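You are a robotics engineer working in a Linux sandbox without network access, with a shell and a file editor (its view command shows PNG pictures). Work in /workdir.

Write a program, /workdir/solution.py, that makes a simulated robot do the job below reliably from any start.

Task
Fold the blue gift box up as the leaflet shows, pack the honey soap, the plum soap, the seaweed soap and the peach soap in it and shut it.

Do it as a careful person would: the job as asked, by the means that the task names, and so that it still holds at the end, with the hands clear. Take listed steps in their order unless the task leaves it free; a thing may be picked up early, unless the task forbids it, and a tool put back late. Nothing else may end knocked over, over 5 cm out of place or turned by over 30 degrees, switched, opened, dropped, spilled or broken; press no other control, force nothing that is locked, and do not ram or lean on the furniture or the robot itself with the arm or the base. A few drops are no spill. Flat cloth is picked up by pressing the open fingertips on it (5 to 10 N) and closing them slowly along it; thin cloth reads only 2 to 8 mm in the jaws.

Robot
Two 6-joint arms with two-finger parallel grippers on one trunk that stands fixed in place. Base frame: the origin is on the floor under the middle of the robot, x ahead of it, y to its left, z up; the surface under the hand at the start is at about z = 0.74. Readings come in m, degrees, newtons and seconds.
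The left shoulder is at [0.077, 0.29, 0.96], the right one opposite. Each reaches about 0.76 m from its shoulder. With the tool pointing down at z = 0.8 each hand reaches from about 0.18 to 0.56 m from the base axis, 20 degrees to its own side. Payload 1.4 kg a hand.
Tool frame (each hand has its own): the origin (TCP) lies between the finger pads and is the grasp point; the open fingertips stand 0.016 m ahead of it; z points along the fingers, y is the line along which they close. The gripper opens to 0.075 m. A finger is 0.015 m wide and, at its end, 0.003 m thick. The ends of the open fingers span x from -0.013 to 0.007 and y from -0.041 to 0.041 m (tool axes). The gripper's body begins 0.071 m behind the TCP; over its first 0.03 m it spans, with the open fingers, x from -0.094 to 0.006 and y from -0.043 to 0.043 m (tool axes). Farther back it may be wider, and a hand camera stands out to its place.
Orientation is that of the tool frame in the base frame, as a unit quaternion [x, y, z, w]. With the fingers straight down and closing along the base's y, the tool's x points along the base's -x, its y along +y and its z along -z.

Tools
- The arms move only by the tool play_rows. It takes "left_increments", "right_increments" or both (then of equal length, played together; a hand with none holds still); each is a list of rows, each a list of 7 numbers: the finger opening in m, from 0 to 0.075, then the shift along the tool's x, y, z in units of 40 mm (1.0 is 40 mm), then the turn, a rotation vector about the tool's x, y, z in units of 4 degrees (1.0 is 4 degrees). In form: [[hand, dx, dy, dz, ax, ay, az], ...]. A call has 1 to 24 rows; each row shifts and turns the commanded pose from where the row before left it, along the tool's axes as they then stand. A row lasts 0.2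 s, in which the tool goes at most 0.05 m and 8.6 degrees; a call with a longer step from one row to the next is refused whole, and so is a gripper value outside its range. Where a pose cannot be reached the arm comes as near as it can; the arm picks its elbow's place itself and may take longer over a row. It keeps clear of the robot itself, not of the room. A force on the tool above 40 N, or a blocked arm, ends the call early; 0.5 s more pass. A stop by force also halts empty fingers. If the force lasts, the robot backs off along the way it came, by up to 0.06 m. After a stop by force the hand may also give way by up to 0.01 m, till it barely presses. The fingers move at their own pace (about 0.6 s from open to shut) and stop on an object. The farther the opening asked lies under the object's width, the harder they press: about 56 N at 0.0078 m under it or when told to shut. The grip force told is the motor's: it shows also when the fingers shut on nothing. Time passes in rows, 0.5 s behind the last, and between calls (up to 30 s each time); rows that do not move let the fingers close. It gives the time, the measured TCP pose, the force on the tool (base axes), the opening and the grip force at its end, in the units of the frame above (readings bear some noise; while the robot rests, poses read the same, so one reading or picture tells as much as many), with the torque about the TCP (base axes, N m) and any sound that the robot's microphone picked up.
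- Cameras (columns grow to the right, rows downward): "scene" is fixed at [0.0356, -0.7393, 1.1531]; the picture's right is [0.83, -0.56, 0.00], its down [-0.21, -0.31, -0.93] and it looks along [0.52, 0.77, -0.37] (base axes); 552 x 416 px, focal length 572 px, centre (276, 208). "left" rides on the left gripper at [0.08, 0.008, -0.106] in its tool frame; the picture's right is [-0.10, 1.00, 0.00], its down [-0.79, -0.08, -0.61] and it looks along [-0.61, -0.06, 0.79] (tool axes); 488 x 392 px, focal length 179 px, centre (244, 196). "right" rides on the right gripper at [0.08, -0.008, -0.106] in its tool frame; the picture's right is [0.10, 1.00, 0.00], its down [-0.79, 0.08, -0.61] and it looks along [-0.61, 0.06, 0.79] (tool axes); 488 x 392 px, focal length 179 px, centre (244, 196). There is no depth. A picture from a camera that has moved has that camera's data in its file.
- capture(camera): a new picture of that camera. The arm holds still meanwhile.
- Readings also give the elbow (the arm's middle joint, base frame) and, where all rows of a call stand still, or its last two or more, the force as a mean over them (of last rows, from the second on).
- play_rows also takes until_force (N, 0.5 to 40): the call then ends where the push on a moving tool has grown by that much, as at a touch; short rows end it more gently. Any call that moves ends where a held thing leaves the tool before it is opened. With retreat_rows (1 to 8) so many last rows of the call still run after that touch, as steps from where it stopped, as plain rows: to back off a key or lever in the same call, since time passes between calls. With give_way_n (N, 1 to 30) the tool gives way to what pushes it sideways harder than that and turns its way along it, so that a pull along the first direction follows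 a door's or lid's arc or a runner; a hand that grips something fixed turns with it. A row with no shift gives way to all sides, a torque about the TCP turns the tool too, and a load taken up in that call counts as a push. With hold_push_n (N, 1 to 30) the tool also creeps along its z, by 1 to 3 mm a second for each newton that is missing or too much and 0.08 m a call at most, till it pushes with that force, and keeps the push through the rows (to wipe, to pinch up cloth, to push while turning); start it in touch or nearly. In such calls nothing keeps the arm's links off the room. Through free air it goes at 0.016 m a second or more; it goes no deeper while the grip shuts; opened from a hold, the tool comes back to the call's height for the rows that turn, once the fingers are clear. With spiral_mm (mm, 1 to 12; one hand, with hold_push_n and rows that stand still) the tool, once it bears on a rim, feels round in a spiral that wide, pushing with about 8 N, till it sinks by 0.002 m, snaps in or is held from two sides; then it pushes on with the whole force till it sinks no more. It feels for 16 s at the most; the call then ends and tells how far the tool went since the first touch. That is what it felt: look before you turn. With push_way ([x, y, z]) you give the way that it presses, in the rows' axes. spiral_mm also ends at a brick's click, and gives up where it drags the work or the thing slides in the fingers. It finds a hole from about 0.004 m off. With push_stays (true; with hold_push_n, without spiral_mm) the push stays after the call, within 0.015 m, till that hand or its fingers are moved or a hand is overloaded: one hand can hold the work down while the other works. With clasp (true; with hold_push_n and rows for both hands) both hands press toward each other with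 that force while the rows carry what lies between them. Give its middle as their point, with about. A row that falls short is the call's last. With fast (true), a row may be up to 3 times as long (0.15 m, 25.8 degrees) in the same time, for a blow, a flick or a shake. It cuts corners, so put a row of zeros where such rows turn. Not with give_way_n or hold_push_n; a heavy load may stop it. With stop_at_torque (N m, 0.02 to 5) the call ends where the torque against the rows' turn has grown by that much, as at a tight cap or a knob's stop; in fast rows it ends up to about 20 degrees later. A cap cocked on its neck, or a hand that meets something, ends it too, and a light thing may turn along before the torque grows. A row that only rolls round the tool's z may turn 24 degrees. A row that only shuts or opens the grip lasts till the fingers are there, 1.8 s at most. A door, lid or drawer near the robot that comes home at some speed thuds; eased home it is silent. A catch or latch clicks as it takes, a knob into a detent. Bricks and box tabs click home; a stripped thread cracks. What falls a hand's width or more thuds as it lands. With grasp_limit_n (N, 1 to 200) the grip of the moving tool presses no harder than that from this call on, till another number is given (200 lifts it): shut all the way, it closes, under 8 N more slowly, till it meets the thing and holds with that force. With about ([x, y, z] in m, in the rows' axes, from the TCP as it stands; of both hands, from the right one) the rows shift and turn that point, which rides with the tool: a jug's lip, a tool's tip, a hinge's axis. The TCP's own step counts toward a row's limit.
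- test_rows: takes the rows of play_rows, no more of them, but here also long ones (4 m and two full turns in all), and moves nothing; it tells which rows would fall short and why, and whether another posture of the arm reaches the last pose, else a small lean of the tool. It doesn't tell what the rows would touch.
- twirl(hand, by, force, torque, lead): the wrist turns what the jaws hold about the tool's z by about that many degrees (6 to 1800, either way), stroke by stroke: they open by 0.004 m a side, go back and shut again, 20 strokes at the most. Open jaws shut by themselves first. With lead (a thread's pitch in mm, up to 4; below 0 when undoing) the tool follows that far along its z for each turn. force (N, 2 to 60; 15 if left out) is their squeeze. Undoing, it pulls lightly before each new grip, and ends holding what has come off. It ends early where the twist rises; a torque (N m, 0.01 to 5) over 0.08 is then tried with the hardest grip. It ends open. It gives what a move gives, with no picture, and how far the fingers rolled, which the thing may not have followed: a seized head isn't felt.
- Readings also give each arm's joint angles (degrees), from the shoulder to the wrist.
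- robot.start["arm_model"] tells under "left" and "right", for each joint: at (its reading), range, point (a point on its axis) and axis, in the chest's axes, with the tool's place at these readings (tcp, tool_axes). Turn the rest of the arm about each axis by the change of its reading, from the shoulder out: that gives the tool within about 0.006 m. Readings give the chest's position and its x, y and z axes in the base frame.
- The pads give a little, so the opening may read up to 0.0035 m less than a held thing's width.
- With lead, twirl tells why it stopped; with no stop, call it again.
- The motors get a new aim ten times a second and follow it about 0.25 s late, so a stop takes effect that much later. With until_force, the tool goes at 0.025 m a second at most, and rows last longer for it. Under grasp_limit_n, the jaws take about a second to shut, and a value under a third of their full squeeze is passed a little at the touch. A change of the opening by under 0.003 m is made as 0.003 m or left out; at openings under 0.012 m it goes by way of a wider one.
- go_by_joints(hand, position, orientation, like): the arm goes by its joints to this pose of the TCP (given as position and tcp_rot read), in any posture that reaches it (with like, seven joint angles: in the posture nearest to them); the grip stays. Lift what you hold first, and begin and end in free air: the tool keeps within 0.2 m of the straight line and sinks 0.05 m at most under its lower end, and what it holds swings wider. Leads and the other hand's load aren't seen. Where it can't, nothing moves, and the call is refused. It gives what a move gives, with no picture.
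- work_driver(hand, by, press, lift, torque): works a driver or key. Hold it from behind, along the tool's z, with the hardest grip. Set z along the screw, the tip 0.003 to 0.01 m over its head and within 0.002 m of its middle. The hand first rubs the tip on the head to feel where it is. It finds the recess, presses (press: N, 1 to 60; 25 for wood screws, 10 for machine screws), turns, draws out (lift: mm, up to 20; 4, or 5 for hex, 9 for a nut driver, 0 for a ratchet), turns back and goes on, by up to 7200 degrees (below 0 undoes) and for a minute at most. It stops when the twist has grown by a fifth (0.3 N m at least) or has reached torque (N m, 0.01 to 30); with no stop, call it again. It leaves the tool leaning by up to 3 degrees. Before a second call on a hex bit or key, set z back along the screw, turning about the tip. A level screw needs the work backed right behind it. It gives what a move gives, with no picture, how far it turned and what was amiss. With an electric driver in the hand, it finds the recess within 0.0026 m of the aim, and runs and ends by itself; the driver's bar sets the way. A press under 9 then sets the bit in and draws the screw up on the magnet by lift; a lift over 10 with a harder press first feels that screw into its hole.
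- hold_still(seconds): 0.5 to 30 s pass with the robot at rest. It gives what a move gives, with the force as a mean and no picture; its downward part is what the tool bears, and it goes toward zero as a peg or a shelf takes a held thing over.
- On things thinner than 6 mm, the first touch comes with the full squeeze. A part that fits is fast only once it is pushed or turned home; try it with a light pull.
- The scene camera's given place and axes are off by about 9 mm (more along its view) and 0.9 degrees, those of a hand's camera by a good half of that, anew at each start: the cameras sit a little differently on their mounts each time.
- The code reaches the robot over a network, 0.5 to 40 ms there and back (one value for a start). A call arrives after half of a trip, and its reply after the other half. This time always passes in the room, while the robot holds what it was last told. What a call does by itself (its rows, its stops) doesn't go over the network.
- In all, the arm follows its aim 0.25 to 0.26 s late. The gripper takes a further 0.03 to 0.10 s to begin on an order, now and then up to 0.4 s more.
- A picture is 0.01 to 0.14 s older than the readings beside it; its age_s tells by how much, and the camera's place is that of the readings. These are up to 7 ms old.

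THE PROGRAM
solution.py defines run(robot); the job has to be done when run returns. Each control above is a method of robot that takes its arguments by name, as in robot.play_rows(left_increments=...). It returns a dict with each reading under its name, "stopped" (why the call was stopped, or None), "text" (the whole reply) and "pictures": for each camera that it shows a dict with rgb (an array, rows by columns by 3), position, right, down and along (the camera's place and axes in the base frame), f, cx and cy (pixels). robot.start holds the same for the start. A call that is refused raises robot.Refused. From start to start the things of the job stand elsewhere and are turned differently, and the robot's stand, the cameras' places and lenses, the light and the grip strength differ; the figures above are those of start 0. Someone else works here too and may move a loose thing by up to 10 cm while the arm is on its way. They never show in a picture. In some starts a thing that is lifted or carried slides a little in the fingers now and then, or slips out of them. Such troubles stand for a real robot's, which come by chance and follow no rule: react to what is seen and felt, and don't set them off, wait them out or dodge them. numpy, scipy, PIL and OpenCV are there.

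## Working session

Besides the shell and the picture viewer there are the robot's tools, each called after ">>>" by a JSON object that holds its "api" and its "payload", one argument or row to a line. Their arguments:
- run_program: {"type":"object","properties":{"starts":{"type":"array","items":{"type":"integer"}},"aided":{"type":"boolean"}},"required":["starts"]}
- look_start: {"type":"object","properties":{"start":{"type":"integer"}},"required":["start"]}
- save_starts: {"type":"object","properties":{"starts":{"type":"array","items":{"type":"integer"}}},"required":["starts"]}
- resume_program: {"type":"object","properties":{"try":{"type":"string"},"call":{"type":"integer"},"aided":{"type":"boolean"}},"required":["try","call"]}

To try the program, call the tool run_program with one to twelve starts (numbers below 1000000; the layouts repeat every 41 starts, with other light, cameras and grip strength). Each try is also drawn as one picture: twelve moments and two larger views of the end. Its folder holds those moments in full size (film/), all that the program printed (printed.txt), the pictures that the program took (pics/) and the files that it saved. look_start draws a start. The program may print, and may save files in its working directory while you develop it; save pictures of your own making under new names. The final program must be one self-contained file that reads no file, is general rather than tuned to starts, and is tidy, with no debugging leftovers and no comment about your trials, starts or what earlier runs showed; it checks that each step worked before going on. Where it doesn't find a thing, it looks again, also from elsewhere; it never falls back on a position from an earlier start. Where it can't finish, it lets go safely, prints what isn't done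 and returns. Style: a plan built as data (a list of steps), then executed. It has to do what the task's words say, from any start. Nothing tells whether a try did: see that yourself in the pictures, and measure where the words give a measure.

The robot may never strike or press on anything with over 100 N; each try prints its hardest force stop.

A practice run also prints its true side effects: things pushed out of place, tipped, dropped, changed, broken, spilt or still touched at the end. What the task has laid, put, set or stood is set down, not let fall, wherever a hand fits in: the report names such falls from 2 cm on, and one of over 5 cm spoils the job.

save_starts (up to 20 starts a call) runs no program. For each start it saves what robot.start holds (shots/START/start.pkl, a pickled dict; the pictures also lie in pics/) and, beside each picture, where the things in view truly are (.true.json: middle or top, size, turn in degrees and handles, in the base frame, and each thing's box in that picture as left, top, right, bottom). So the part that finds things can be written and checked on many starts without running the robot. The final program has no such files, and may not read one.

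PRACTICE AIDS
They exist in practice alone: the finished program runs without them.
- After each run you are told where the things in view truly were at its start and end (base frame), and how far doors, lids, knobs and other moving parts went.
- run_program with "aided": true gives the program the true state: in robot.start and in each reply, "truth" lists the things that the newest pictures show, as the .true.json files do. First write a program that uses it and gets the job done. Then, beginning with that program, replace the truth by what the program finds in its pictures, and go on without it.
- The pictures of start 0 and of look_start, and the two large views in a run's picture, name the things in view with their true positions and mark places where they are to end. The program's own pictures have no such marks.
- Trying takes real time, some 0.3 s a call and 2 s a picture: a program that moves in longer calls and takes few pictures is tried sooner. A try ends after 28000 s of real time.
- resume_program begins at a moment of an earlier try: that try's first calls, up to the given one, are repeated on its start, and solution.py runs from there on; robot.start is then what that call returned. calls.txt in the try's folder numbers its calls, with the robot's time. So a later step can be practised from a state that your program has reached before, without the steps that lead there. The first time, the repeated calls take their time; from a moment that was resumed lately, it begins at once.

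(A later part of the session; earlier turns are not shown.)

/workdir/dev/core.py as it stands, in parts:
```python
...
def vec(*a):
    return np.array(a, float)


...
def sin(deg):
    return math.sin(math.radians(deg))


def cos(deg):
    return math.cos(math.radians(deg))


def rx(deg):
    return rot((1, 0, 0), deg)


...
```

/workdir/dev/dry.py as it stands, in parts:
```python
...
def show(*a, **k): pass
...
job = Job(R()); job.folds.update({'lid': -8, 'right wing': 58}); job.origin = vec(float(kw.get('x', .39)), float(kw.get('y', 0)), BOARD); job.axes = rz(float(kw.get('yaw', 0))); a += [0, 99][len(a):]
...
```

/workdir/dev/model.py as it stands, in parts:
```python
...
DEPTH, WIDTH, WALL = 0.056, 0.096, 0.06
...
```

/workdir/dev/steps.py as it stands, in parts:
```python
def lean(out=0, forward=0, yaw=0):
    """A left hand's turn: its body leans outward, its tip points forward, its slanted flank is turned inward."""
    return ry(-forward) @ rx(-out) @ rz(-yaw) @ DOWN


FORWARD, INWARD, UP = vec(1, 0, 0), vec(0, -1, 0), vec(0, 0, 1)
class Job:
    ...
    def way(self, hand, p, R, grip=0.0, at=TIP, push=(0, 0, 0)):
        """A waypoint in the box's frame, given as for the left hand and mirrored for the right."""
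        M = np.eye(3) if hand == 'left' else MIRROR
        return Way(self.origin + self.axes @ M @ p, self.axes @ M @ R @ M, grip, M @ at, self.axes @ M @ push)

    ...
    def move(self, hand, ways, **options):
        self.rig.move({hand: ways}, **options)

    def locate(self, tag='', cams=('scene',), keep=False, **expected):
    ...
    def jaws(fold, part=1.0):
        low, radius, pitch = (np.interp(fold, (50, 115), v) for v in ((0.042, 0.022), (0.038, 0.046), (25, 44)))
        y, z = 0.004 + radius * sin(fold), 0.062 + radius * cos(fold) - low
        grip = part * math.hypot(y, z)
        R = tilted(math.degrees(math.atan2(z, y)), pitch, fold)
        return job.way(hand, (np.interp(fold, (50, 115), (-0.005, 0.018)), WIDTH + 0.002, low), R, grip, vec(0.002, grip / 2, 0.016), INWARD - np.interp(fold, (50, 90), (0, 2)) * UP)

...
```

```bash
cd /workdir; cat dev/steps.py
```

```text
def lean(out=0, forward=0, yaw=0):
    """A left hand's turn: its body leans outward, its tip points forward, its slanted flank is turned inward."""
    return ry(-forward) @ rx(-out) @ rz(-yaw) @ DOWN


FORWARD, INWARD, UP = vec(1, 0, 0), vec(0, -1, 0), vec(0, 0, 1)


class Job:
    def __init__(self, robot):
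        self.rig = Rig(robot)
        self.origin, self.axes, self.folds = vec(0, 0, 0), np.eye(3), {}

    def way(self, hand, p, R, grip=0.0, at=TIP, push=(0, 0, 0)):
        """A waypoint in the box's frame, given as for the left hand and mirrored for the right."""
        M = np.eye(3) if hand == 'left' else MIRROR
        return Way(self.origin + self.axes @ M @ p, self.axes @ M @ R @ M, grip, M @ at, self.axes @ M @ push)

    def local(self, p):
        return (p - self.origin) @ self.axes

    def move(self, hand, ways, **options):
        self.rig.move({hand: ways}, **options)

    def locate(self, tag='', cams=('scene',), keep=False, **expected):
        self.folds.update({k.replace('_', ' '): v for k, v in expected.items()})
        if self.rig.robot.T is None: return
        angles(self, tag, cams)
        for k, t in self.rig.robot.T.items():
            if 'now' in t: self.folds[k.replace(' wall top', ' top').replace(' wall', '').replace('lid wing', 'wing').replace('lid tuck', 'tuck')] = t['now']
        if keep: return
        b = self.rig.robot.T['box']
        self.origin, self.axes = vec(*b['centre'][:2], BOARD), rz(b['yaw'] + 90)


def press(job, hand, p, R, force=18, side=(0, 0)):
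    spot = job.way(hand, (*p, CARD), R)
    job.move(hand, [spot.but(0.07 * UP - 0.04 * spot.R[:, 2]), spot.but(0.015 * UP)])
    job.move(hand, [spot, job.way(hand, (*p, CARD), R, push=(*side, -force))], step=0.005)


def back_off(job, hand, by=0.07, up=0.03):
    now = job.rig.way[hand].but(push=(0, 0, 0))
    job.move(hand, [now, now.but(up * UP - by * now.R[:, 2])], newton=6)


def bear(job, hand, force):
    job.move(hand, job.rig.way[hand].but(push=-force * UP), newton=5)


def park(job, hand):
    job.move(hand, job.way(hand, (-0.06, 0.23, 0.13), lean(20, 10, 30)))


def swing(job, hand, crease, inward, angle, radius, R, along=0.0, across=0.0, grip=0.0, at=TIP, normal=UP):
    """The waypoint at a flap's face, pushing toward its crease (along) and onto its face (across)."""
    radial = -cos(angle) * inward + sin(angle) * normal
    tangent = sin(angle) * inward + cos(angle) * normal
    return job.way(hand, crease + radius * radial, R, grip, at, across * tangent - along * radial)


def stroke_edge(job, hand, crease, inward, radius, back, stages):
    """Presses the fingertips on a flap's edge and draws it up. Tells how many stages the edge stayed with them."""
    rig, R = job.rig, lean(back, 20)
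    at = min((vec(x, y, 0.016) for x in (-0.003, 0.007) for y in (-0.003, 0.003)), key=lambda c: R @ c @ (UP - 0.5 * inward))

    def flat(gap, z, forward=0, down=0):
        return job.way(hand, crease - (radius + gap) * inward + z * UP, R, 0, at, forward * inward - down * UP)

    def overshoot():
        way = rig.way[hand]
        return (rig.point(hand) - way.p) @ (job.way(hand, crease, R).p - way.p) / radius

    job.move(hand, [flat(0.025, 0.035), flat(0.015, 0.012)])
    job.move(hand, [flat(0.015, 0, 0, 5), flat(-0.01, -0.003, 1, 5), flat(0, 0, stages[0][0][1], 5)], step=0.006, newton=2)
    most, angle, held = overshoot() + 0.009, 0, 0
    out = [round(overshoot() * 1000)]
    for stage in stages:
        job.move(hand, [swing(job, hand, crease, inward, a, radius, R, force, 1, at=at) for a, force in stage], newton=2)
        angle = stage[-1][0]
        out.append(round(overshoot() * 1000))
        if overshoot() > most:
            break
        held += 1
    print('   stroke', back, out, held)
    job.move(hand, [swing(job, hand, crease, inward, a, radius + d, R, at=at) for a, d in ((angle, 0.008), (max(angle - 15, 15), 0.03))], newton=4)
    return held


def pry(job, hand, flap, crease, radius):
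    """Lifts a flat flap by friction on its edge, far enough to stay ajar."""
    lift = [[(a, 8) for a in range(2, 21, 2)], [(a, 8) for a in range(23, 45, 3)]]
    widen = [[(a, min(6, 8 - a / 10)) for a in range(3, 70, 4)]]
    for back in (-5, -1, 3, -8, 8, -3, 12, 1) * 2:
        if stroke_edge(job, hand, crease, INWARD, radius, back, lift):
            job.locate('lift', (hand,))
            stroke_edge(job, hand, crease, INWARD, radius, 18, widen)
            job.locate('widen', (hand,), **{flap: 25})
            if job.folds[flap] > 17:
                return
    raise Trouble('a flap would not lift')


def drag(job):
    if job.rig.robot.T is None: return
    job.locate()
    if job.origin[0] < 0.385: return
    ways = {h: job.way(h, (0.02, 0.075, CARD), lean(22)) for h in HANDS}
    shift = vec(0.37 - 0.02 - job.origin[0], 0, 0)
    job.rig.move({h: [w.but(0.06 * UP), w.but(0.015 * UP)] for h, w in ways.items()})
    job.rig.move({h: [w, w.but(push=(0, 0, -5))] for h, w in ways.items()}, step=0.005)
    job.rig.move({h: [w.but(shift, push=(-2.5, 0, -5)), w.but(shift, push=(0, 0, -3)), w.but(shift + 0.06 * UP)] for h, w in ways.items()}, step=0.01)
    job.locate()


def pry_side(job, hand):
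    park(job, hand)
    press(job, OTHER[hand], (0.0, 0.0), lean(38, 0, 30), 20, side=(0, -4))
    pry(job, hand, hand + ' inner', vec(0, 0.1606, 0), 0.06)
    back_off(job, OTHER[hand])
    park(job, OTHER[hand])


def pry_wing(job):
    job.move('right', job.way('right', (0.12, 0.2, 0.1), lean(0, 20)))
    press(job, 'left', (0.18, 0.03), lean(38, 20, 20), 20, side=(0, -4))
    pry(job, 'right', 'right wing', vec(0.188, 0.0878, 0), 0.048)
    back_off(job, 'left')


def raise_back(job):
    hand, crease = 'right', vec(DEPTH, 0.078, 0)
    press(job, 'left', (-0.01, 0.06), lean(38, 5, 30))
    R = lean(50, 10, 0)
    job.move(hand, [job.way(hand, p, R) for p in ((0.155, 0.175, 0.05), (0.155, 0.16, 0.015))])
    ways = [job.way(hand, (0.155, y, 0.008), R, push=(0, -f, 0)) for y, f in ((0.145, 0), (0.1, 2))]
    ways += [swing(job, hand, vec(DEPTH, y, 0), -FORWARD, a, r, lean(52, 10 - a / 6), 0, 1.5) for a, r, y in ((15, 0.098, 0.09), (30, 0.09, 0.078), (60, 0.078, 0.078), (90, 0.078, 0.078))]
    job.move(hand, ways, step=0.01)
    show(job, hand); job.locate(90)
    job.move(hand, [swing(job, hand, vec(DEPTH, y, 0), -FORWARD, a, r, lean(52, 10 - a / 6)) for a, r, y in ((60, 0.078, 0.085), (30, 0.085, 0.09), (12, 0.09, 0.1), (15, 0.09, 0.18))]
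             + [job.way(hand, (0.1, 0.21, 0.1), lean(30, 10))], step=0.02)
    job.locate('rel', back=24)


def tip_back(job):
    hand = 'left'
    back_off(job, hand, 0.05)
    R = lean(22, 12, 10)
    job.move(hand, [job.way(hand, (0.1, 0.05, 0.1), R), job.way(hand, (0.125, 0.03, 0.07), R)])
    job.folds['back'] = 0
    job.move(hand, [swing(job, hand, vec(DEPTH, 0.03, 0), -FORWARD, a, 0.075, R) for a in (35, 15, 2)] + [job.way(hand, (0.131, 0.03, CARD), R, push=(0, 0, -14))], step=0.008)
    job.locate('tipped', keep=True)


def pinch_front(job):
    hand = 'right'
    def hold(tilt, angle, grip, back=0.0, down=0):
        crease = vec(DEPTH - 2 * DEPTH * cos(tilt), 0.066, 2 * DEPTH * sin(tilt))
        return job.way(hand, crease + (0.04 + back) * vec(-cos(angle), 0, sin(angle)), lean(20, 90 - angle, 90), grip, vec(0, 0, 0), -down * UP)
    job.move(hand, [job.way(hand, (-0.08, 0.15, 0.15), lean(20, 20, 60), 0.07), hold(25, 62, 0.07, 0.055), hold(25, 52, 0.07, 0.02), hold(25, 52, 0.07)], step=0.02)
    job.locate('at', ('scene', 'right'), keep=True)
    job.move(hand, [hold(25, 52, 0)] * 4)
    show(job, hand); job.locate('shut', keep=True)
    back_off(job, 'left', 0.05, 0.08)
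    job.move(hand, [hold(12, 70, 0), hold(0, 92, 0, down=3), hold(0, 55, 0, down=3)], step=0.008, turn=5)
    show(job, hand); job.locate('up', keep=True)
    press(job, 'left', (-0.03, 0.07), lean(30, 20, 90), 20)
    job.move(hand, [hold(0, 55, 0.03)] * 3 + [hold(0, 60, 0.03, 0.07), job.way(hand, (-0.02, 0.2, 0.13), lean(25, 10, 45))])
    job.locate('done', front=45)


def flatten_back(job):
    hand = 'right'
    R = lean(50, 5)
    job.move(hand, [job.way(hand, p, R) for p in ((0.11, 0.2, 0.09), (0.135, 0.17, 0.015), (0.135, 0.13, 0.012))])
    def arc(points, across, along=0, step=0.012):
        job.move(hand, [swing(job, hand, vec(DEPTH, 0.072, 0), -FORWARD, a, r, lean(50, np.interp(a, (10, 70), (5, -6))), along, across) for a, r in points], step=step)
        show(job, hand)
    arc(((20, 0.08), (40, 0.078), (60, 0.076), (80, 0.07), (95, 0.06), (110, 0.052), (125, 0.048), (140, 0.046)), 3); job.locate(140)
    arc([(a, 0.05) for a in (125, 110)], 0); job.locate(110)
    bear(job, 'left', 2); job.locate('light')
    arc([(a, 0.055) for a in range(95, 49, -15)], 0); job.locate('rel')
    job.move(hand, job.way(hand, (0.1, 0.2, 0.07), lean(50, 0)))
    back_off(job, 'left', 0.06, 0.03); job.locate('gone', back=70, lid=-12)


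def hold_base(job, hand):
    job.locate()
    park(job, OTHER[hand])
    press(job, hand, (0.04, 0.064), lean(33, 5, 90), 20)


def let_go(job, hand):
    back_off(job, hand, 0.04, 0.07)


def fold_front(job):
    hand = 'right'
    crease = vec(-DEPTH, 0.05, 0)
    def edge(a):
        return job.way(hand, crease + 0.06 * vec(-cos(a), 0, sin(a)) + vec(-0.003, 0, -0.014), lean(27, 13, 90), push=(1.5, 0, 0))
    def face(a, f):
        return swing(job, hand, crease, FORWARD, a, 0.048, lean(27, np.interp(a, (90, 130), (13, 8)), 90), 0, f)
    job.move(hand, [job.way(hand, p, lean(27, 13, 90)) for p in ((-0.11, 0.1, 0.1), (-0.128, 0.05, 0.07), (-0.125, 0.05, 0.018))])
    job.folds['front'] = 0
    job.move(hand, [edge(a) for a in (35, 55, 70)] + [face(a, 3) for a in (85, 100, 115, 130)] + [face(145, 6), face(160, 14)], step=0.012); show(job, hand); job.locate(160)
    job.move(hand, face(172, 24), step=0.012); show(job, hand); job.locate(172)
    job.move(hand, [face(a, 0) for a in (150, 130, 115)], step=0.012, newton=5); job.locate(115)
    bear(job, 'left', 3)
    job.move(hand, [face(a, 0) for a in range(100, 69, -15)], step=0.012); job.locate('rel', front=90, left_front_ear=-39, right_front_ear=-39)
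    bear(job, 'left', 20)
    job.move(hand, [job.way(hand, p, lean(27, 13, 90)) for p in ((-0.085, 0.05, 0.05), (-0.1, 0.09, 0.09))])


def wall_axes(wall, angle):
    """A long wall's crease, the way up it, and its inward normal."""
    s = 1 if wall == 'back' else -1
    return s * DEPTH * FORWARD, s * cos(angle) * FORWARD + sin(angle) * UP, -s * sin(angle) * FORWARD + cos(angle) * UP


def on_front(job, hand, angle, grip=0.0, back=0.0, force=0):
    crease, up, _ = wall_axes('front', angle)
    R = lean(42, 90 - angle, 90)
    return job.way(hand, crease - 0.054 * INWARD + 0.044 * up - back * R[:, 2], R, grip, vec(0, 0, 0), -force * up)


def hold_front(job, hand):
    job.locate()
    angle = job.folds['front']
    job.move(hand, [on_front(job, hand, angle, 0.035, back) for back in (0.09, 0.05)])
    job.move(hand, on_front(job, hand, angle, 0.035), step=0.012)
    job.move(hand, [on_front(job, hand, angle)] * 6 + [on_front(job, hand, angle, force=8)], grasp_limit_n=15)
    show(job, hand)


def release(job, hand, by=0.06):
    now = job.rig.way[hand].but(push=(0, 0, 0))
    job.move(hand, [now] + [now.but(grip=0.025)] * 2, newton=6)
    back_off(job, hand, by, 0.02)


EAR_LEANS = {'front': ((30, 90, 170), (32, 32, 30), (23, 10, -6), (90, 90, 90)),
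             'back': ((0, 60, 120, 170), (51, 48, 30, 28), (-3, 17, 25, 30), (0, 10, 30, 35))}


def fold_ear(job, hand, wall):
    holder = OTHER[hand]
    job.locate()
    rest, (knots, *turns) = job.folds[wall], EAR_LEANS[wall]

    def slant(a):
        return np.interp(a, (-30, -8), (89, 77)) if wall == 'front' else np.interp(a, (100, 176), (rest, 42))

    def at(a, force=0):
        crease, up, normal = wall_axes(wall, slant(a))
        crease = crease - 0.0935 * INWARD + np.interp(a, (-50, 0), (0.034, 0.026)) * up
        radius = 0.031 / cos(a) if a < 30 else 0.036
        return swing(job, hand, crease, INWARD, a, radius, lean(*(np.interp(a, knots, t) for t in turns)), 0, force, normal=normal)

    first = -58 if wall == 'front' else -27
    start = at(first)
    above = 0.055 * UP if wall == 'front' else -0.05 * start.R[:, 2]
    job.move(hand, [start.but(above + 0.02 * UP), start.but(above), start])
    job.folds[hand + ' ' + wall + ' ear'] = 91
    sweep = [a for a in (-45, -30, -19, -8, *range(15, 136, 20)) if a > first]
    ways = {hand: [at(a, 1) for a in sweep]}
    if wall == 'front':
        ways[holder] = [on_front(job, holder, slant(a), force=8) for a in sweep]
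    job.rig.move(ways, step=0.01); show(job, hand); job.locate(135, keep=True)
    job.move(hand, [at(a, 1.4) for a in (150, 165, 176)], step=0.01); show(job, hand); job.locate(176, ('scene', hand), keep=True)
    job.move(hand, [at(a) for a in range(150, 74, -15)], step=0.015)
    back_off(job, hand, 0.06, 0.05)
    if wall == 'front':
        job.move(holder, on_front(job, holder, 90, force=8), turn=5)
    job.locate('rel', ('scene', hand), front=89, back=rest if wall == 'front' else 43)


def lid_hinge(wall):
    return vec(DEPTH + WALL * cos(wall), 0, WALL * sin(wall))


def hold_ear(job, hand):
    job.locate()
    rest = job.folds['back']

    def at(wall, grip=0.0, back=0.0, push=(0, 0, 0), out=0):
        crease, up, normal = wall_axes('back', wall)
        R = lean(out, wall - rest - 3 + 250 * back)
        return job.way(hand, crease - 0.0935 * INWARD + 0.04 * up + 0.034 * normal - back * R[:, 2], R, grip, vec(0, 0, 0), push)

    job.move(hand, [at(rest, 0.035, back) for back in (0.08, 0.045)])
    job.move(hand, at(rest, 0.035), step=0.012)
    job.move(hand, [at(rest)] * 6, grasp_limit_n=45); show(job, hand); job.locate('pinched', ('scene', hand), keep=True)
    job.move(hand, [at(a, push=(-1, 0, -2)) for a in np.linspace(rest, 92, 6)] + [at(92, push=(-1, 0, -13), out=-3)], step=0.008, turn=5)
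    show(job, hand); job.locate('upright', ('scene', hand), back=90)


def flatten_wing(job, hand):
    job.locate()
    rest = 90 + job.folds['lid']

    def at(a, lid, force=0):
        slope, normal = vec(cos(lid), 0, sin(lid)), vec(-sin(lid), 0, cos(lid))
        return swing(job, hand, lid_hinge(90) - 0.0878 * INWARD + 0.064 * slope, INWARD, a, 0.032, lean(np.interp(a, (-50, 0), (42, 35)), np.interp(a, (-50, 0), (35, 25)), 60), 0, -force, normal=normal)

    wing = job.folds[hand + ' wing']
    start = at(wing + 45, rest)
    job.move(hand, [start.but(-0.05 * start.R[:, 2] + 0.02 * UP), start])
    job.move(hand, [at(wing, rest), at(0, rest - 8, 0.5), at(-25, rest - 16, 0.5), at(-48, rest - 24, 0.5)], step=0.01); show(job, hand); job.locate('pushed', ('scene', hand), keep=True)
    job.move(hand, [at(-20, rest - 12), at(20, rest)], step=0.015)
    job.move(hand, job.way(hand, (0.01, 0.2, 0.13), lean(45, 15, 20)))
    job.locate('rel', ('scene', hand), **{hand + ' wing': -15})


def roll_side(job, hand):
    job.locate()
    crease, R = vec(-0.012, WIDTH, 0), lean(52, 10)
    job.move(hand, [job.way(hand, p, R) for p in ((-0.012, 0.24, 0.09), (-0.012, 0.24, 0.02), (-0.012, 0.235, 0.009))], step=0.02)
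    job.move(hand, [job.way(hand, (-0.012, y, 0.008), R, push=(0, -1.5, 0)) for y in (0.19, 0.15)]
             + [swing(job, hand, crease, INWARD, a, 0.044, lean(np.interp(a, (20, 80), (52, 70)), 10 + a / 6), 0, 1.3) for a in (15, 35, 55, 75, 86)], step=0.012)
    show(job, hand); job.locate('up', ('scene', hand), keep=True)

    def jaws(fold, part=1.0):
        low, radius, pitch = (np.interp(fold, (50, 115), v) for v in ((0.042, 0.022), (0.038, 0.046), (25, 44)))
        y, z = 0.004 + radius * sin(fold), 0.062 + radius * cos(fold) - low
        grip = part * math.hypot(y, z)
        R = tilted(math.degrees(math.atan2(z, y)), pitch, fold)
        return job.way(hand, (np.interp(fold, (50, 115), (-0.005, 0.018)), WIDTH + 0.002, low), R, grip, vec(0.002, grip / 2, 0.016), INWARD - np.interp(fold, (50, 90), (0, 2)) * UP)

    def tilted(out, pitch, fold):
        return rx(-out) @ lean(0, np.interp(fold, (28, 115), (14, 44)))

    def palm(out, force, grip=None, z=0.064):
        grip = 2 * (0.0045 + 0.048 * sin(out)) / cos(out) if grip is None else grip
        return job.way(hand, (-0.036, WIDTH - 0.0025, z), rx(-out) @ lean(0, 47), grip, vec(0.007, 0, -0.06), force * (sin(out / 2) * INWARD - UP))

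    def go(tag, ways, **k):
        job.move(hand, ways, **k); show(job, hand); job.locate(tag, ('scene', hand), keep=True)

    go('open', [jaws(28, part) for part in np.linspace(0.1, 1, 8)])
    go(115, [jaws(a) for a in range(32, 117, 4)])
    go('on', [palm(26, 0, z=0.068), palm(25, 5)], step=0.005)
    go(25, palm(25, 14))
    go(15, [palm(a, 20 - a / 4) for a in (23, 21, 19, 17, 15)])
    go(5, [palm(a, 20 - a / 4) for a in (13, 11, 9, 7, 5)])
    go(0, [palm(a, 22, 0.013) for a in (2, 0)])
    go('shut', [palm(0, 22, 0)] * 6, grasp_limit_n=7)
    go('open', [palm(0, 22, 0.013)] * 3)
    go('light', [palm(0, 0, 0.013)], newton=6)
    job.folds.update({hand + ' outer': 90, hand + ' top': 90, hand + ' inner': 90})


def test_release(job, hand):
    release(job, hand)
    job.locate('away', ('scene', hand), keep=True)


PLAN = [('drag', drag), ('pry right', pry_side, 'right'), ('pry left', pry_side, 'left'), ('pry wing', pry_wing),
        ('raise back', raise_back), ('tip back', tip_back), ('pinch front', pinch_front), ('flatten back', flatten_back),
        ('hold', hold_base, 'left'), ('fold front', fold_front), ('go', let_go, 'left'), ('hold', hold_front, 'left'),
        ('ear', fold_ear, 'right', 'front'), ('ear', fold_ear, 'right', 'back'), ('hold', hold_front, 'right'), ('go', release, 'left'), ('ear', fold_ear, 'left', 'front'), ('ear', fold_ear, 'left', 'back'),
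        ('hold ear', hold_ear, 'left'), ('go', release, 'right'), ('wing', flatten_wing, 'right'),
        ('roll', roll_side, 'right'), ('release', test_release, 'right')]
```

```bash
cd /workdir; cat dev/devtail.py dev/mk.py dev/log dev/dry.py dev/opt.py dev/sheet.py; sed -n '/^def roll_side/,/^def test_release/p' runs/051_start23/solution.py; sed -n '/^def roll_side/,/^def test_release/p' runs/058_start23/solution.py
```

```text
# ---------------------------------------------------------------- development only
import builtins, pickle, base64, traceback
np.set_printoptions(precision=4, suppress=True, linewidth=200)
_LOG = open('log.txt', 'w')
def print(*a, **k): builtins.print(*a, file=_LOG, flush=True)
class Proxy:
    def __init__(s, r, n): s._r = r; s.n = n; s.start = r.start; s.Refused = r.Refused; s.T = {}; s.note(r.start)
    def note(s, rep):
        for t in rep.get('truth', []) or []: s.T[t['name'].replace('blue gift ', '').replace('box ', '')] = t
        for l in rep['text'].split('\n'):
            if not l.startswith(('t:', 'left_', 'right_', 'chest', 'taken', 'left joints allow', 'right joints allow', 'every row')): print('   NOTE', s.n, l[:150])
    def __getattr__(s, k):
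        def call(**a):
            rep = getattr(s._r, k)(**a); s.n += 1; s.note(rep); return rep
        return call
def show(job, h, tag=''):
    g = job.rig; w = g.way[h]
    print(' t%.0f' % g.last['t'], tag, h[0], (job.local(w.p) * 1000).round(), 'err', ((g.point(h) - w.p) * 1000).round(), 'F', g.push(h).round(1), 'g%.1f' % (g.opening(h) * 1000))
def angles(job, tag='', cams=('scene',)):
    for c in cams: job.rig.robot.capture(camera=c)
    T = job.rig.robot.T; short = lambda k: ''.join(w[0] for w in k.split())
    print('  #%d' % job.rig.robot.n, tag, ' '.join('%s=%.0f' % (short(k), t['now']) for k, t in sorted(T.items()) if 'now' in t and abs(t['now']) > 1), T['box']['centre'], T['box']['yaw'], T['box']['tilt'] or '')
def plain(o):
    if isinstance(o, Way): return ('Way', plain(vars(o)))
    if isinstance(o, dict): return {k: plain(v) for k, v in o.items()}
    if isinstance(o, np.ndarray): return ('arr', o.tolist())
    if isinstance(o, (list, tuple)): return (type(o).__name__, [plain(v) for v in o])
    if isinstance(o, np.generic): return o.item()
    return o
def unplain(o):
    if isinstance(o, dict): return {k: unplain(v) for k, v in o.items()}
    if isinstance(o, tuple): return Way(**unplain(o[1])) if o[0] == 'Way' else np.array(o[1]) if o[0] == 'arr' else {'list': list, 'tuple': tuple}[o[0]](unplain(v) for v in o[1])
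    return o
def run(robot):
    st = unplain(pickle.loads(base64.b64decode(STATE))) if STATE else None
    r = Proxy(robot, st['n'] if st else 0)
    if st: r.start = {**st['last'], 'arm_model': st['model'], 'pictures': {}}; r.T = st['T']
    job = Job(r); g = job.rig; states = {}; first = 0
    if st: g.told, g.way, g.q = st['rig']; vars(job).update(st['job']); first = st['k']
    for k, (name, action, *args) in enumerate(PLAN):
        if k < first: continue
        if k >= STOP: break
        keep = {a: b for a, b in g.last.items() if a not in ('pictures', 'truth', 'arm_model')}
        states[k] = plain(dict(n=r.n, k=k, last=keep, model=r.start['arm_model'], T=r.T, rig=(g.told, g.way, g.q), job={a: b for a, b in vars(job).items() if a not in ('rig', 'shots')}))
        pickle.dump(states, open('states.pkl', 'wb'))
        print('STEP', k, name, '#%d' % r.n)
        try: action(job, *args)
        except Exception as e:
            print('FAILED', repr(e)); print(''.join(traceback.format_exc().splitlines(True)[1:-1]) if not isinstance(e, Trouble) else [(f.name, f.line[:70]) for f in traceback.extract_tb(e.__traceback__)[1:-1]][:2]); angles(job, 'end', ('scene', 'left', 'right')); return
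    else: k += 1
    keep = {a: b for a, b in g.last.items() if a not in ('pictures', 'truth', 'arm_model')}
    states[k] = plain(dict(n=r.n, k=k, last=keep, model=r.start['arm_model'], T=r.T, rig=(g.told, g.way, g.q), job={a: b for a, b in vars(job).items() if a not in ('rig', 'shots')}))
    pickle.dump(states, open('states.pkl', 'wb'))
"""mk.py [try step] [stop=N]: builds the development solution.py"""
import sys, glob, pickle, base64, os
a = [x for x in sys.argv[1:] if '=' not in x]; kw = dict(x.split('=') for x in sys.argv[1:] if '=' in x)
state = ''
if a:
    d = sorted(glob.glob('/workdir/runs/*'))[-1] if a[0] == 'last' else sorted(glob.glob('/workdir/runs/%s*' % a[0]))[0]
    st = pickle.load(open(d + '/states.pkl', 'rb'))[int(a[1])]; state = base64.b64encode(pickle.dumps(st)).decode()
    print('resume', os.path.basename(d), 'call', st['n'])
parts = kw.get('parts', 'core,model,steps').split(',')
src = '\n'.join(open('/workdir/dev/%s.py' % p).read() for p in parts + ['devtail']) + '\nSTATE = %r\nSTOP = %s\n' % (state, kw.get('stop', 99))
compile(src, 's', 'exec'); open('/workdir/solution.py', 'w').write(src)
#!/bin/bash
cd /workdir; for d in $(ls -d runs/* | tail -${1:-1}); do [ -n "$1" ] && echo "== $d"; cat $d/log.txt; done
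"""dry.py [first step] [last step] : follows the waypoints ideally and reports tight spots"""
import sys, pickle; sys.path.insert(0, '/workdir/dev')
import numpy as np
from fitcoll import frames, gap, stack, centres
SP = np.load('/workdir/dev/spheres.npy'); SP[SP[:, 0] == 3, 4] += .006
kw = dict(x.split('=') for x in sys.argv[1:] if '=' in x); a = [int(x) for x in sys.argv[1:] if '=' not in x]
exec('\n'.join(open('/workdir/dev/%s.py' % p).read() for p in ['core', 'model', 'steps'] + ([kw['x_']] if 'x_' in kw else [])))
import cv2
def cloud(g, h):
    P = []; N = []
    for s in (1, -1):
        for d in np.linspace(0.022, .087, 8):
            for x in np.linspace(.007, -.003 - 1.045 * d, 6):
                for y in (g / 2, g / 2 + .003 + .27 * d * (1 - .5 * (.007 - x) / .1)): P.append((x, s * y, .016 - d)); N.append('finger')
    for x in np.linspace(-.094, .006, 6):
        for y in np.linspace(-.047, .047, 7):
            for z in (-.071, -.1): P.append((x, y, z)); N.append('palm')
    for x in (-.014, .014):
        for y in (-.014, .014):
            for z in (-.014, .014): P.append((.085 + x, y + .008 * SIDE[h], -.11 + z)); N.append('cam')
    for x in np.linspace(0, .08, 6): P.append((x, 0, -.105)); N.append('rod')
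    return np.array(P), N
def panel_dist(P, folds):
    out = {}
    for n, (R, t) in panel_frames(folds).items():
        L = (P - t) @ R; poly = (np.array(PANELS[n][3]) * 1000).astype(np.float32)
        d = np.array([max(0, -cv2.pointPolygonTest(poly, (float(x * 1000), float(y * 1000)), True)) for x, y in L[:, :2]]) / 1000
        out[n] = np.hypot(d, L[:, 2] - .001)
    return out
class Dry(Rig):
    def move(s, ways, **k):
        ways = {h: w if isinstance(w, list) else [w] for h, w in ways.items()}; bad = {}
        def note(key, v, lim):
            if v < lim: bad[key] = min(bad.get(key, 999), round(v))
        for k in range(max(map(len, ways.values()))):
            ends = {h: w[min(k, len(w) - 1)] for h, w in ways.items()}
            for f in (.25, .5, .75, 1):
                now = {h: s.way[h].toward(ends[h], f) if h in ends else s.way[h] for h in HANDS}; F = {}
                for h, w in now.items():
                    q, e = s.arm[h].inverse(w.p - w.R @ w.at, w.R, s.q[h])
                    if e > 1e-3: q, e = min([(q, e), s.arm[h].inverse(w.p - w.R @ w.at, w.R, s.joints(h))], key=lambda r: r[1])
                    s.q[h] = q if e < 1e-3 else s.joints(h); F[h] = stack([frames(h, q)])
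                    if h not in ends: continue
                    r = s.arm[h].range; m = np.minimum(q - r[:, 0], r[:, 1] - q)
                    note(h[0] + ' IK', -e * 1000, -1); note('%s J%d' % (h[0], m.argmin() + 1), m.min(), 10)
                    P, N = cloud(w.grip, h); P = (P - w.at) @ w.R.T + w.p; C = centres(F[h], SP)[0][SP[:, 0] < 3]
                    rad = np.r_[np.zeros(len(P)), SP[SP[:, 0] < 3, 4]]; P = np.r_[P, C]; N = N + ['wrist'] * len(C)
                    z = (P[:, 2] - rad - BOARD) * 1000; z[np.array(N) == 'finger'] += 22; note(h[0] + ' low ' + N[z.argmin()], z.min(), 25)
                    note(h[0] + ' near', (P[:, 0] - rad)[P[:, 2] < .88].min() * 1000 if (P[:, 2] < .88).any() else 999, 175)
                    for n, d in panel_dist((P - job.origin) @ job.axes, job.folds).items():
                        d = (d - rad) * 1000; i = d.argmin()
                        if panel_frames(job.folds)[n][0][2, 2] < .99: note('%s %s/%s' % (h[0], N[i], n), d[i], 8)
                note('GAP', gap(F['left'], F['right'], SP)[0] * 1000, 25)
            s.way.update(ends)
        if any('IK' in k for k in bad): bad = {k: v for k, v in bad.items() if 'IK' in k or ' J' in k}
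        if 'all' not in kw: bad = {k: v for k, v in bad.items() if 'finger/' not in k}
        if bad and a[0] <= K: f = sys._getframe(1); f = f.f_back if f.f_code.co_name == 'move' else f; print('   ', f.f_code.co_name, f.f_lineno - OFF, bad)
    def torque(s, h): return np.zeros(3)
    def point(s, h): return s.way[h].p
    def push(s, h): return s.way[h].push
    def opening(s, h): return s.way[h].grip if h in s.way else .075
OFF = sum(open('/workdir/dev/%s.py' % p).read().count('\n') + 1 for p in ('core', 'model'))
class R: start = pickle.load(open('/workdir/shots/0/start.pkl', 'rb')); T = None
Rig = Dry
_print = print
def print(*a, **k):
    if 'stroke' not in str(a[0]): _print(*a, **k)
def show(*a, **k): pass
def angles(*a, **k): pass
job = Job(R()); job.folds.update({'lid': -8, 'right wing': 58}); job.origin = vec(float(kw.get('x', .39)), float(kw.get('y', 0)), BOARD); job.axes = rz(float(kw.get('yaw', 0))); a += [0, 99][len(a):]
for K, (name, action, *args) in enumerate(PLAN):
    if K > a[1]: break
    if K >= a[0]: print(K, name)
    action(job, *args)
import sys; sys.argv=['x','99','-1']; exec(open('/workdir/dev/dry.py').read())
import itertools
def clear(hand, w, folds, skip=(), low=.02):
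    P, N = cloud(w.grip, hand); P = (P - w.at) @ w.R.T + w.p; L = (P - job.origin) @ job.axes; N = np.array(N)
    out = {'board': (L[N != 'finger', 2].min() - low) * 1000}
    for n, (R, t) in panel_frames(folds).items():
        if n in skip or R[2, 2] > .99: continue
        Q = (L - t) @ R; poly = np.array(PANELS[n][3]); e = np.roll(poly, -1, 0) - poly
        d = Q[:, None, :2] - poly; f = np.clip((d * e).sum(-1) / (e * e).sum(-1), 0, 1)
        dist = np.linalg.norm(d - f[..., None] * e, axis=-1).min(1); cr = e[:, 0] * d[..., 1] - e[:, 1] * d[..., 0]
        dist[(cr >= 0).all(1) | (cr <= 0).all(1)] = 0
        out[n] = np.hypot(dist, Q[:, 2] - .001).min() * 1000
    k = min(out, key=out.get); return round(out[k]), k
def margin(hand, w, q0=None):
    arm = job.rig.arm[hand]; q, e = arm.inverse(w.p - w.R @ w.at, w.R, job.rig.joints(hand) if q0 is None else q0)
    if e > 1e-3: return -99, q
    r = arm.range; return np.minimum(q - r[:, 0], r[:, 1] - q).min(), q
def near(hand, w, q):
    P, N = cloud(w.grip, hand); P = (P - w.at) @ w.R.T + w.p; C = centres(stack([frames(hand, q)]), SP)[0][SP[:, 0] < 3]
    rad = np.r_[np.zeros(len(P)), SP[SP[:, 0] < 3, 4]]; P = np.r_[P, C]
    return (P[:, 0] - rad)[P[:, 2] < .88].min() * 1000 if (P[:, 2] < .88).any() else 999
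def armgap(hand, q, other_q):
    F = {hand: stack([frames(hand, q)]), OTHER[hand]: stack([frames(OTHER[hand], other_q)])}
    return gap(F['left'], F['right'], SP)[0] * 1000
def clear_body(hand, w, folds, skip=(), dmin=.02):
    """clearance of everything farther than dmin from the tip to all panels, also the pushed one"""
    return clear(hand, w, folds, skip)
def dp(knots, grid, score, cost=.08, cap=18):
    grid = np.array(grid, float); S = np.array([[min(cap, score(a, g)) for g in grid] for a in knots])
    D = np.linalg.norm((grid[:, None] - grid[None]) * np.array([1, 1, .6]), axis=2); D = cost * D ** 2 / 20
    pen = lambda s: (cap - s) ** 2 / 10
    V = pen(S[0]); back = []
    for s in S[1:]:
        T = V[None] + D; back.append(T.argmin(1)); V = T.min(1) + pen(s)
    i = V.argmin(); path = [i]
    for b in back[::-1]: i = b[i]; path.append(i)
    for a, i, s in zip(knots, path[::-1], S): print(a, grid[i], round(s[i], 1))
import sys,glob,os
from PIL import Image, ImageDraw
import numpy as np
# usage: sheet.py run|last pattern[,pattern] cols scale [crop] 
r=sys.argv[1]
r=sorted(glob.glob('/workdir/runs/*'))[-1] if r=='last' else sorted(glob.glob(f'/workdir/runs/{r}*'))[0]
fs=[]
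for p in sys.argv[2].split(','):
    sl=None
    if '@' in p: p,sl=p.split('@')
    f=sorted(glob.glob(f'{r}/pics/*{p}*.png'),key=lambda x:int(os.path.basename(x).split('_')[0]))
    if sl: f=eval(f'f[{sl}]'); f=[f] if isinstance(f,str) else f
    fs+=f
cols=int(sys.argv[3]); sc=float(sys.argv[4])
crop=eval(sys.argv[5]) if len(sys.argv)>5 else None
ims=[]
for f in fs:
    m=Image.open(f).convert('RGB')
    if crop: m=m.crop(crop)
    m=Image.fromarray((255*(np.array(m)/255.)**0.75).astype('uint8'))
    m=m.resize((int(m.width*sc),int(m.height*sc)),Image.LANCZOS); ImageDraw.Draw(m).text((3,3),os.path.basename(f)[:-4],fill=(255,0,0)); ims.append(m)
w=max(m.width for m in ims);h=max(m.height for m in ims)
W=Image.new('RGB',(w*cols,h*((len(ims)+cols-1)//cols)))
for i,m in enumerate(ims): W.paste(m,(w*(i%cols),h*(i//cols)))
W.save('/workdir/v/a.png'); print(W.size,len(ims))
def roll_side(job, hand):
    job.locate()
    crease, R = vec(-0.012, WIDTH, 0), lean(52, 10)
    job.move(hand, [job.way(hand, p, R) for p in ((-0.012, 0.24, 0.09), (-0.012, 0.24, 0.02), (-0.012, 0.235, 0.009))], step=0.02)
    job.move(hand, [job.way(hand, (-0.012, y, 0.008), R, push=(0, -1.5, 0)) for y in (0.19, 0.15)]
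             + [swing(job, hand, crease, INWARD, a, 0.044, lean(np.interp(a, (20, 80), (52, 70)), 10 + a / 6), 0, 1.3) for a in (15, 35, 55, 75, 86)], step=0.012)
    show(job, hand); job.locate('up', ('scene', hand), keep=True)

    def jaws(fold, low, part=1.0):
        y, z = 0.004 + 0.042 * sin(fold), 0.062 + 0.042 * cos(fold) - low
        grip = part * math.hypot(y, z)
        return job.way(hand, (-0.012, WIDTH + 0.002, low), lean(math.degrees(math.atan2(z, y)), 25), grip, vec(0.002, grip / 2, 0.016), np.interp(fold, (90, 150), (1, 0)) * INWARD)

    job.move(hand, [jaws(28, 0.044, part) for part in np.linspace(0.1, 1, 8)])
    show(job, hand); job.locate('open', ('scene', hand), keep=True)
    for part in (range(32, 69, 4), range(72, 101, 4), range(104, 141, 4), range(144, 169, 4)):
        job.move(hand, [jaws(a, np.interp(a, (50, 160), (0.044, 0.022))) for a in part])
        show(job, hand); job.locate(part[-1], ('scene', hand), keep=True)
    job.move(hand, [job.way(hand, (-0.012, WIDTH - 0.003, 0.022), lean(0, 25))] * 8, grasp_limit_n=20)
    show(job, hand); job.locate('shut', ('scene', hand), keep=True)
    job.folds.update({hand + ' outer': 90, hand + ' top': 90, hand + ' inner': 90})


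def test_release(job, hand):
def roll_side(job, hand):
    job.locate()
    crease, R = vec(-0.012, WIDTH, 0), lean(52, 10)
    job.move(hand, [job.way(hand, p, R) for p in ((-0.012, 0.24, 0.09), (-0.012, 0.24, 0.02), (-0.012, 0.235, 0.009))], step=0.02)
    job.move(hand, [job.way(hand, (-0.012, y, 0.008), R, push=(0, -1.5, 0)) for y in (0.19, 0.15)]
             + [swing(job, hand, crease, INWARD, a, 0.044, lean(np.interp(a, (20, 80), (52, 70)), 10 + a / 6), 0, 1.3) for a in (15, 35, 55, 75, 86)], step=0.012)
    show(job, hand); job.locate('up', ('scene', hand), keep=True)

    def jaws(fold, part=1.0):
        radius, out, gap, inward, down = (np.interp(fold, (25, 60, 90, 115, 140, 170), v) for v in (
            (0.024, 0.026, 0.031, 0.037, 0.043, 0.047), (66, 55, 40, 30, 18, 3), (0.002, 0.007, 0.005, 0.002, 0.001, 0.001),
            (1.5, 4, 3, 2, 1, 0), (0, 2.5, 4, 4.5, 4.5, 3)))
        y, z = WIDTH - 0.002 - radius * sin(fold), 0.062 + radius * cos(fold)
        grip = min(0.075, (WIDTH + 0.002 + gap - y) / cos(out))
        short = (1 - part) * grip * vec(0, cos(out), -sin(out))
        return job.way(hand, vec(0, y, z) + short, lean(out, 25), grip * part, vec(0.002, -grip * part / 2, 0.016), inward * INWARD - down * UP)

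    job.move(hand, [jaws(25, part) for part in np.linspace(0.1, 1, 8)])
    show(job, hand); job.locate('open', ('scene', hand), keep=True)
    for part in (range(28, 61, 4), range(64, 89, 4), range(92, 117, 4), range(120, 141, 4), range(144, 169, 4)):
        job.move(hand, [jaws(a) for a in part])
        show(job, hand); job.locate(part[-1], ('scene', hand), keep=True)
    job.move(hand, [job.way(hand, (0, WIDTH - 0.003, 0.018), lean(0, 25))] * 8, grasp_limit_n=20)
    show(job, hand); job.locate('shut', ('scene', hand), keep=True)
    job.folds.update({hand + ' outer': 90, hand + ' top': 90, hand + ' inner': 90})


def test_release(job, hand):
```

```bash
cd /workdir; cat runs/051_start23/log.txt | tail -32; echo; cat runs/058_start23/log.txt | tail -42; sed -n '/^def test_release/,/^PLAN/p' runs/058_start23/solution.py
```

```text
STEP 20 wing #220
  #221  bw=92 fw=88 lbe=88 lfe=91 liw=24 l=-8 rbe=89 rfe=90 riw=20 rlw=58 rwt=1 [0.391, -0.017, 0.75] -91.0 
 t373  r [ 110. -109.  102.] err [0. 0. 2.] F [ 0.8  0.9 -0.8] g0.0
  #225 pushed bw=92 fw=88 lbe=89 lfe=91 liw=24 l=-12 rbe=89 rfe=90 riw=20 rlw=-70 rwt=1 [0.391, -0.017, 0.75] -91.0 
  #229 rel bw=92 fw=88 lbe=89 lfe=91 liw=24 l=-8 rbe=89 rfe=90 riw=20 rlw=-11 rwt=1 [0.391, -0.017, 0.75] -91.0 
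STEP 21 roll #229
  #230  bw=92 fw=88 lbe=89 lfe=91 liw=24 l=-8 rbe=89 rfe=90 riw=20 rlw=-11 rwt=1 [0.391, -0.017, 0.75] -91.0 
 t383  r [-12. -99.  44.] err [ 4. -1.  1.] F [-0.1  2.4 -0.2] g0.0
  #234 up bw=92 fw=88 lbe=89 lfe=91 liw=24 l=-8 rbe=90 rfe=90 riw=21 rlw=-11 row=89 rwt=3 [0.391, -0.017, 0.75] -91.0 
 t386  r [-12. -98.  44.] err [ 6. -2. -1.] F [-0.8  1.2  0.6] g59.6
  #237 open bw=92 fw=88 lbe=89 lfe=91 liw=24 l=-8 rbe=90 rfe=90 riw=36 rlw=-11 row=90 rwt=11 [0.389, -0.012, 0.75] -92.0 
 t388  r [-12. -98.  40.] err [-0.  4.  3.] F [ 0.4  0.4 -1.2] g56.6
  #240 68 bw=92 fw=88 lbe=89 lfe=91 liw=24 l=-8 rbe=90 rfe=90 riw=64 rlw=-11 row=90 rwt=21 [0.389, -0.012, 0.75] -92.0 
 t390  r [-12. -98.  34.] err [ 5. 10.  9.] F [ 0.5 -0.3 -2.5] g50.7
  #243 100 bw=92 fw=88 lbe=89 lfe=91 liw=24 l=-8 rbe=90 rfe=90 riw=83 rlw=-11 row=90 rwt=20 [0.389, -0.012, 0.75] -92.0 
 t393  r [-12. -98.  26.] err [6. 9. 7.] F [ 0.8 -0.8 -2.7] g30.7
  #246 140 bw=92 fw=88 lbe=91 lfe=91 liw=24 l=-8 rbe=92 rfe=92 riw=120 rlw=-11 row=90 rwt=20 [0.389, -0.012, 0.75] -92.0 
 t395  r [-12. -98.  22.] err [4. 9. 6.] F [ 0.9 -1.4 -2.8] g12.9
  #249 168 bw=92 fw=88 lbe=91 lfe=91 liw=24 l=-8 rbe=90 rfe=90 riw=133 rlw=-11 row=90 rwt=36 [0.389, -0.012, 0.75] -92.0 
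 t398  r [-12. -93.  22.] err [5. 7. 6.] F [ 0.7 -0.5 -2.5] g5.6
  #252 shut bw=92 fw=88 lbe=91 lfe=91 liw=24 l=-8 rbe=90 rfe=90 riw=127 rlw=-11 row=90 rwt=53 [0.389, -0.012, 0.75] -92.0 
STEP 22 release #252
 t399  r [-12. -93.  22.] err [3. 5. 5.] F [ 0.5 -0.3 -2.1] g29.6
  #255 released bw=92 fw=88 lbe=91 lfe=91 liw=24 l=-8 rbe=90 rfe=90 riw=124 rlw=-11 row=90 rwt=42 [0.389, -0.012, 0.75] -92.0 
  #258 away bw=92 fw=88 lbe=91 lfe=91 liw=24 l=-8 rbe=90 rfe=90 riw=73 rlw=-11 row=52 rwt=24 [0.389, -0.013, 0.75] -92.0 

STEP 21 roll #229
  #230  bw=92 fw=88 lbe=89 lfe=91 liw=24 l=-8 rbe=89 rfe=90 riw=20 rlw=-11 rwt=1 [0.391, -0.017, 0.75] -91.0 
 t383  r [-12. -99.  44.] err [ 3. -2.  0.] F [ 0.2  3.  -0.1] g0.0
  #234 up bw=92 fw=88 lbe=89 lfe=91 liw=24 l=-8 rbe=90 rfe=90 riw=21 rlw=-11 row=89 rwt=3 [0.391, -0.017, 0.75] -91.0 
 t386  r [  0. -84.  84.] err [  5. -10.  -8.] F [0.7 7.6 0.2] g39.2
  #237 open bw=92 fw=88 lbe=89 lfe=91 liw=24 l=-8 rbe=90 rfe=90 riw=22 rlw=-11 row=90 rwt=11 [0.391, -0.014, 0.75] -91.0 
 t388  r [  0. -71.  75.] err [-2.  6.  2.] F [-0.4  0.5 -1.8] g57.7
  #240 60 bw=92 fw=88 lbe=89 lfe=91 liw=24 l=-8 rbe=90 rfe=90 riw=53 rlw=-14 row=90 rwt=33 [0.391, -0.014, 0.75] -91.0 
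 t390  r [ -0. -63.  63.] err [-1.  5.  3.] F [-0.1  1.  -3.7] g51.8
  #243 88 bw=92 fw=88 lbe=89 lfe=91 liw=24 l=-8 rbe=90 rfe=90 riw=70 rlw=-11 row=90 rwt=33 [0.391, -0.014, 0.75] -91.0 
 t392  r [  0. -61.  46.] err [-1.  2. -2.] F [-0.6 -0.1 -2.3] g43.3
  #246 116 bw=92 fw=88 lbe=90 lfe=91 liw=24 l=-8 rbe=90 rfe=90 riw=104 rlw=-11 row=90 rwt=33 [0.391, -0.015, 0.75] -91.0 
 t394  r [ -0. -66.  29.] err [-8.  1. -4.] F [ 0.2 -0.2 -3. ] g34.8
  #249 140 bw=92 fw=88 lbe=90 lfe=91 liw=24 l=-8 rbe=90 rfe=90 riw=124 rlw=-11 row=90 rwt=32 [0.391, -0.015, 0.75] -91.0 
 t396  r [  0. -84.  16.] err [-7.  7. -2.] F [ 0.7 -1.7 -2. ] g14.8
  #252 168 bw=92 fw=88 lbe=90 lfe=91 liw=24 l=-8 rbe=90 rfe=90 riw=132 rlw=-11 row=90 rwt=37 [0.391, -0.015, 0.75] -91.0 
 t398  r [ -0. -93.  18.] err [-8.  0. -4.] F [ 0.9 -0.8  1. ] g5.9
  #255 shut bw=91 fw=88 lbe=88 lfe=91 liw=24 l=-8 rbe=90 rfe=90 riw=127 rlw=-11 row=90 rwt=53 [0.389, -0.021, 0.75] -91.0 
STEP 22 release #255
 t401  r [-36. -93.  87.] err [-1.  1. -2.] F [ 0.3 -0.7  1.5] g12.9
[0.9, 1.5, 0.9]
  #258 open bw=91 fw=88 lbe=88 lfe=91 liw=24 l=-8 rbe=90 rfe=90 riw=129 rlw=-10 row=90 rwt=41 [0.389, -0.021, 0.75] -91.0 
 t402  r [-36. -93.  70.] err [-1. -0.  1.] F [ 2.2  0.3 -7.4] g12.9
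[-4.7, 0.0, 7.8]
  #261 down bw=92 fw=88 lbe=88 lfe=91 liw=24 l=-8 rbe=90 rfe=90 riw=127 rlw=-10 row=90 rwt=46 [0.389, -0.021, 0.75] -91.0 
 t405  r [-36. -93.  70.] err [-7. -3. -7.] F [ -0.3  -1.  -27.2] g12.6
[-0.1, 1.0, 23.2]
  #264 press bw=91 fw=88 lbe=88 lfe=91 liw=24 l=-8 rbe=90 rfe=90 riw=127 rlw=-10 row=90 rwt=62 [0.389, -0.021, 0.75] -90.0 
 t407  r [-36. -93.  70.] err [-8. -4. -7.] F [ -0.2  -0.7 -27.8] g6.3
[1.3, 1.3, 24.8]
  #267 shut bw=91 fw=88 lbe=88 lfe=91 liw=24 l=-8 rbe=90 rfe=90 riw=127 rlw=-10 row=90 rwt=74 [0.389, -0.021, 0.75] -91.0 
   NOTE 268 heard: click, click
 t409  r [-36. -93.  70.] err [-1.  0. -1.] F [-0.1 -0.5  0.7] g13.3
[-1.3, 0.4, 0.0]
  #270 light bw=91 fw=88 lbe=88 lfe=91 liw=24 l=-8 rbe=90 rfe=90 riw=127 rlw=-10 row=90 rwt=90 [0.389, -0.021, 0.75] -91.0 
 t410  r [-36. -93.  87.] err [-1. -0. -1.] F [-0.1 -0.3  0.9] g30.3
[0.3, 0.7, -0.5]
  #273 back bw=91 fw=88 lbe=88 lfe=91 liw=24 l=-8 rbe=90 rfe=90 riw=127 rlw=-10 row=90 rwt=90 [0.389, -0.021, 0.75] -91.0 
  #276 away bw=91 fw=88 lbe=88 lfe=91 liw=24 l=-8 rbe=90 rfe=90 riw=127 rlw=-10 row=90 rwt=90 [0.389, -0.021, 0.75] -91.0 
def test_release(job, hand):
    def w(z, grip=0.013, push=(0, 0, 0), pitch=47, y=0.003):
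        return job.way(hand, (-0.036, WIDTH - y, z + 0.051), lean(0, pitch), grip, vec(0.006, 0, -0.071), push=push)
    def go(tag, ways, **k):
        job.move(hand, ways, **k); show(job, hand); print(job.rig.last[hand + '_ft_force']); job.locate(tag, ('scene', hand), keep=True)
    go('open', [job.rig.way[hand].but(grip=0.013)] * 3 + [w(0.036)], step=0.008, turn=5)
    go('down', [w(0.024), w(0.019, push=(0, 0, -5))], step=0.005)
    go('press', [w(0.019, push=(0, 0, -30))] * 2)
    go('shut', [w(0.019, 0, push=(0, 0, -30))] * 7, grasp_limit_n=7)
    go('light', [w(0.019)] * 2, newton=6)
    go('back', [w(0.036, 0.03)] * 3)
    back_off(job, hand, 0.08)
    job.locate('away', ('scene', hand), keep=True)


PLAN = [('drag', drag), ('pry right', pry_side, 'right'), ('pry left', pry_side, 'left'), ('pry wing', pry_wing),
```

```bash
cd /workdir; python3 - <<'E'
s=open('dev/steps.py').read()
a=s.index("    def jaws(fold, part=1.0):"); b=s.index("    job.folds.update({hand + ' outer': 90")
s=s[:a]+'''    def jaws(fold, part=1.0):
        low, pitch, x = (np.interp(fold, (50, 120), v) for v in ((0.044, 0.026), (25, 36), (-0.012, 0.005)))
        y, z = 0.004 + 0.042 * sin(fold), 0.062 + 0.042 * cos(fold) - low
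        grip = part * math.hypot(y, z)
        return job.way(hand, (x, WIDTH + 0.002, low), lean(math.degrees(math.atan2(z, y)), pitch), grip, vec(0.002, grip / 2, 0.016), INWARD - np.interp(fold, (50, 90), (0, 2)) * UP)

    def palm(out, force, grip=None, z=0.064):
        grip = 2 * (0.0045 + 0.048 * sin(out)) / cos(out) if grip is None else grip
        return job.way(hand, (-0.036, WIDTH - 0.0025, z), rx(-out) @ lean(0, 47), grip, vec(0.007, 0, -0.06), force * (sin(out / 2) * INWARD - UP))

    def go(tag, ways, **k):
        job.move(hand, ways, **k); show(job, hand); job.locate(tag, ('scene', hand), keep=True)

    go('open', [jaws(28, part) for part in np.linspace(0.1, 1, 8)])
    go(120, [jaws(a) for a in range(32, 121, 4)])
    go('on', [palm(22, 0, z=0.07), palm(22, 5)], step=0.005, turn=4)
    go(22, palm(22, 16))
    go(14, [palm(a, 24 - a / 3) for a in (20, 18, 16, 14)])
    go(6, [palm(a, 24 - a / 3) for a in (12, 10, 8, 6)])
    go(0, [palm(a, 24, 0.013) for a in (3, 0)])
    go('shut', [palm(0, 24, 0)] * 6, grasp_limit_n=7)
    go('open', [palm(0, 24, 0.013)] * 3)
    go('light', [palm(0, 0, 0.013)], newton=6)
'''+s[b:]
open('dev/steps.py','w').write(s)
E
python3 dev/dry.py 21 21; python3 dev/mk.py 051 21
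```

```text
21 roll
    roll_side 318 {'r low palm': 25}
    roll_side 319 {'r low palm': 24, 'r palm/right inner': 6, 'r low cam': 20}
    go 334 {'r low cam': 22}
    go 334 {'r low cam': 16}
    go 334 {'r low cam': 16}
    go 334 {'r low cam': 16}
    go 334 {'r low cam': 17}
    go 334 {'r low cam': 19}
    go 334 {'r low cam': 21}
    go 334 {'r low cam': 21}
    go 334 {'r low cam': 21}
resume 051_start23 call 229
```

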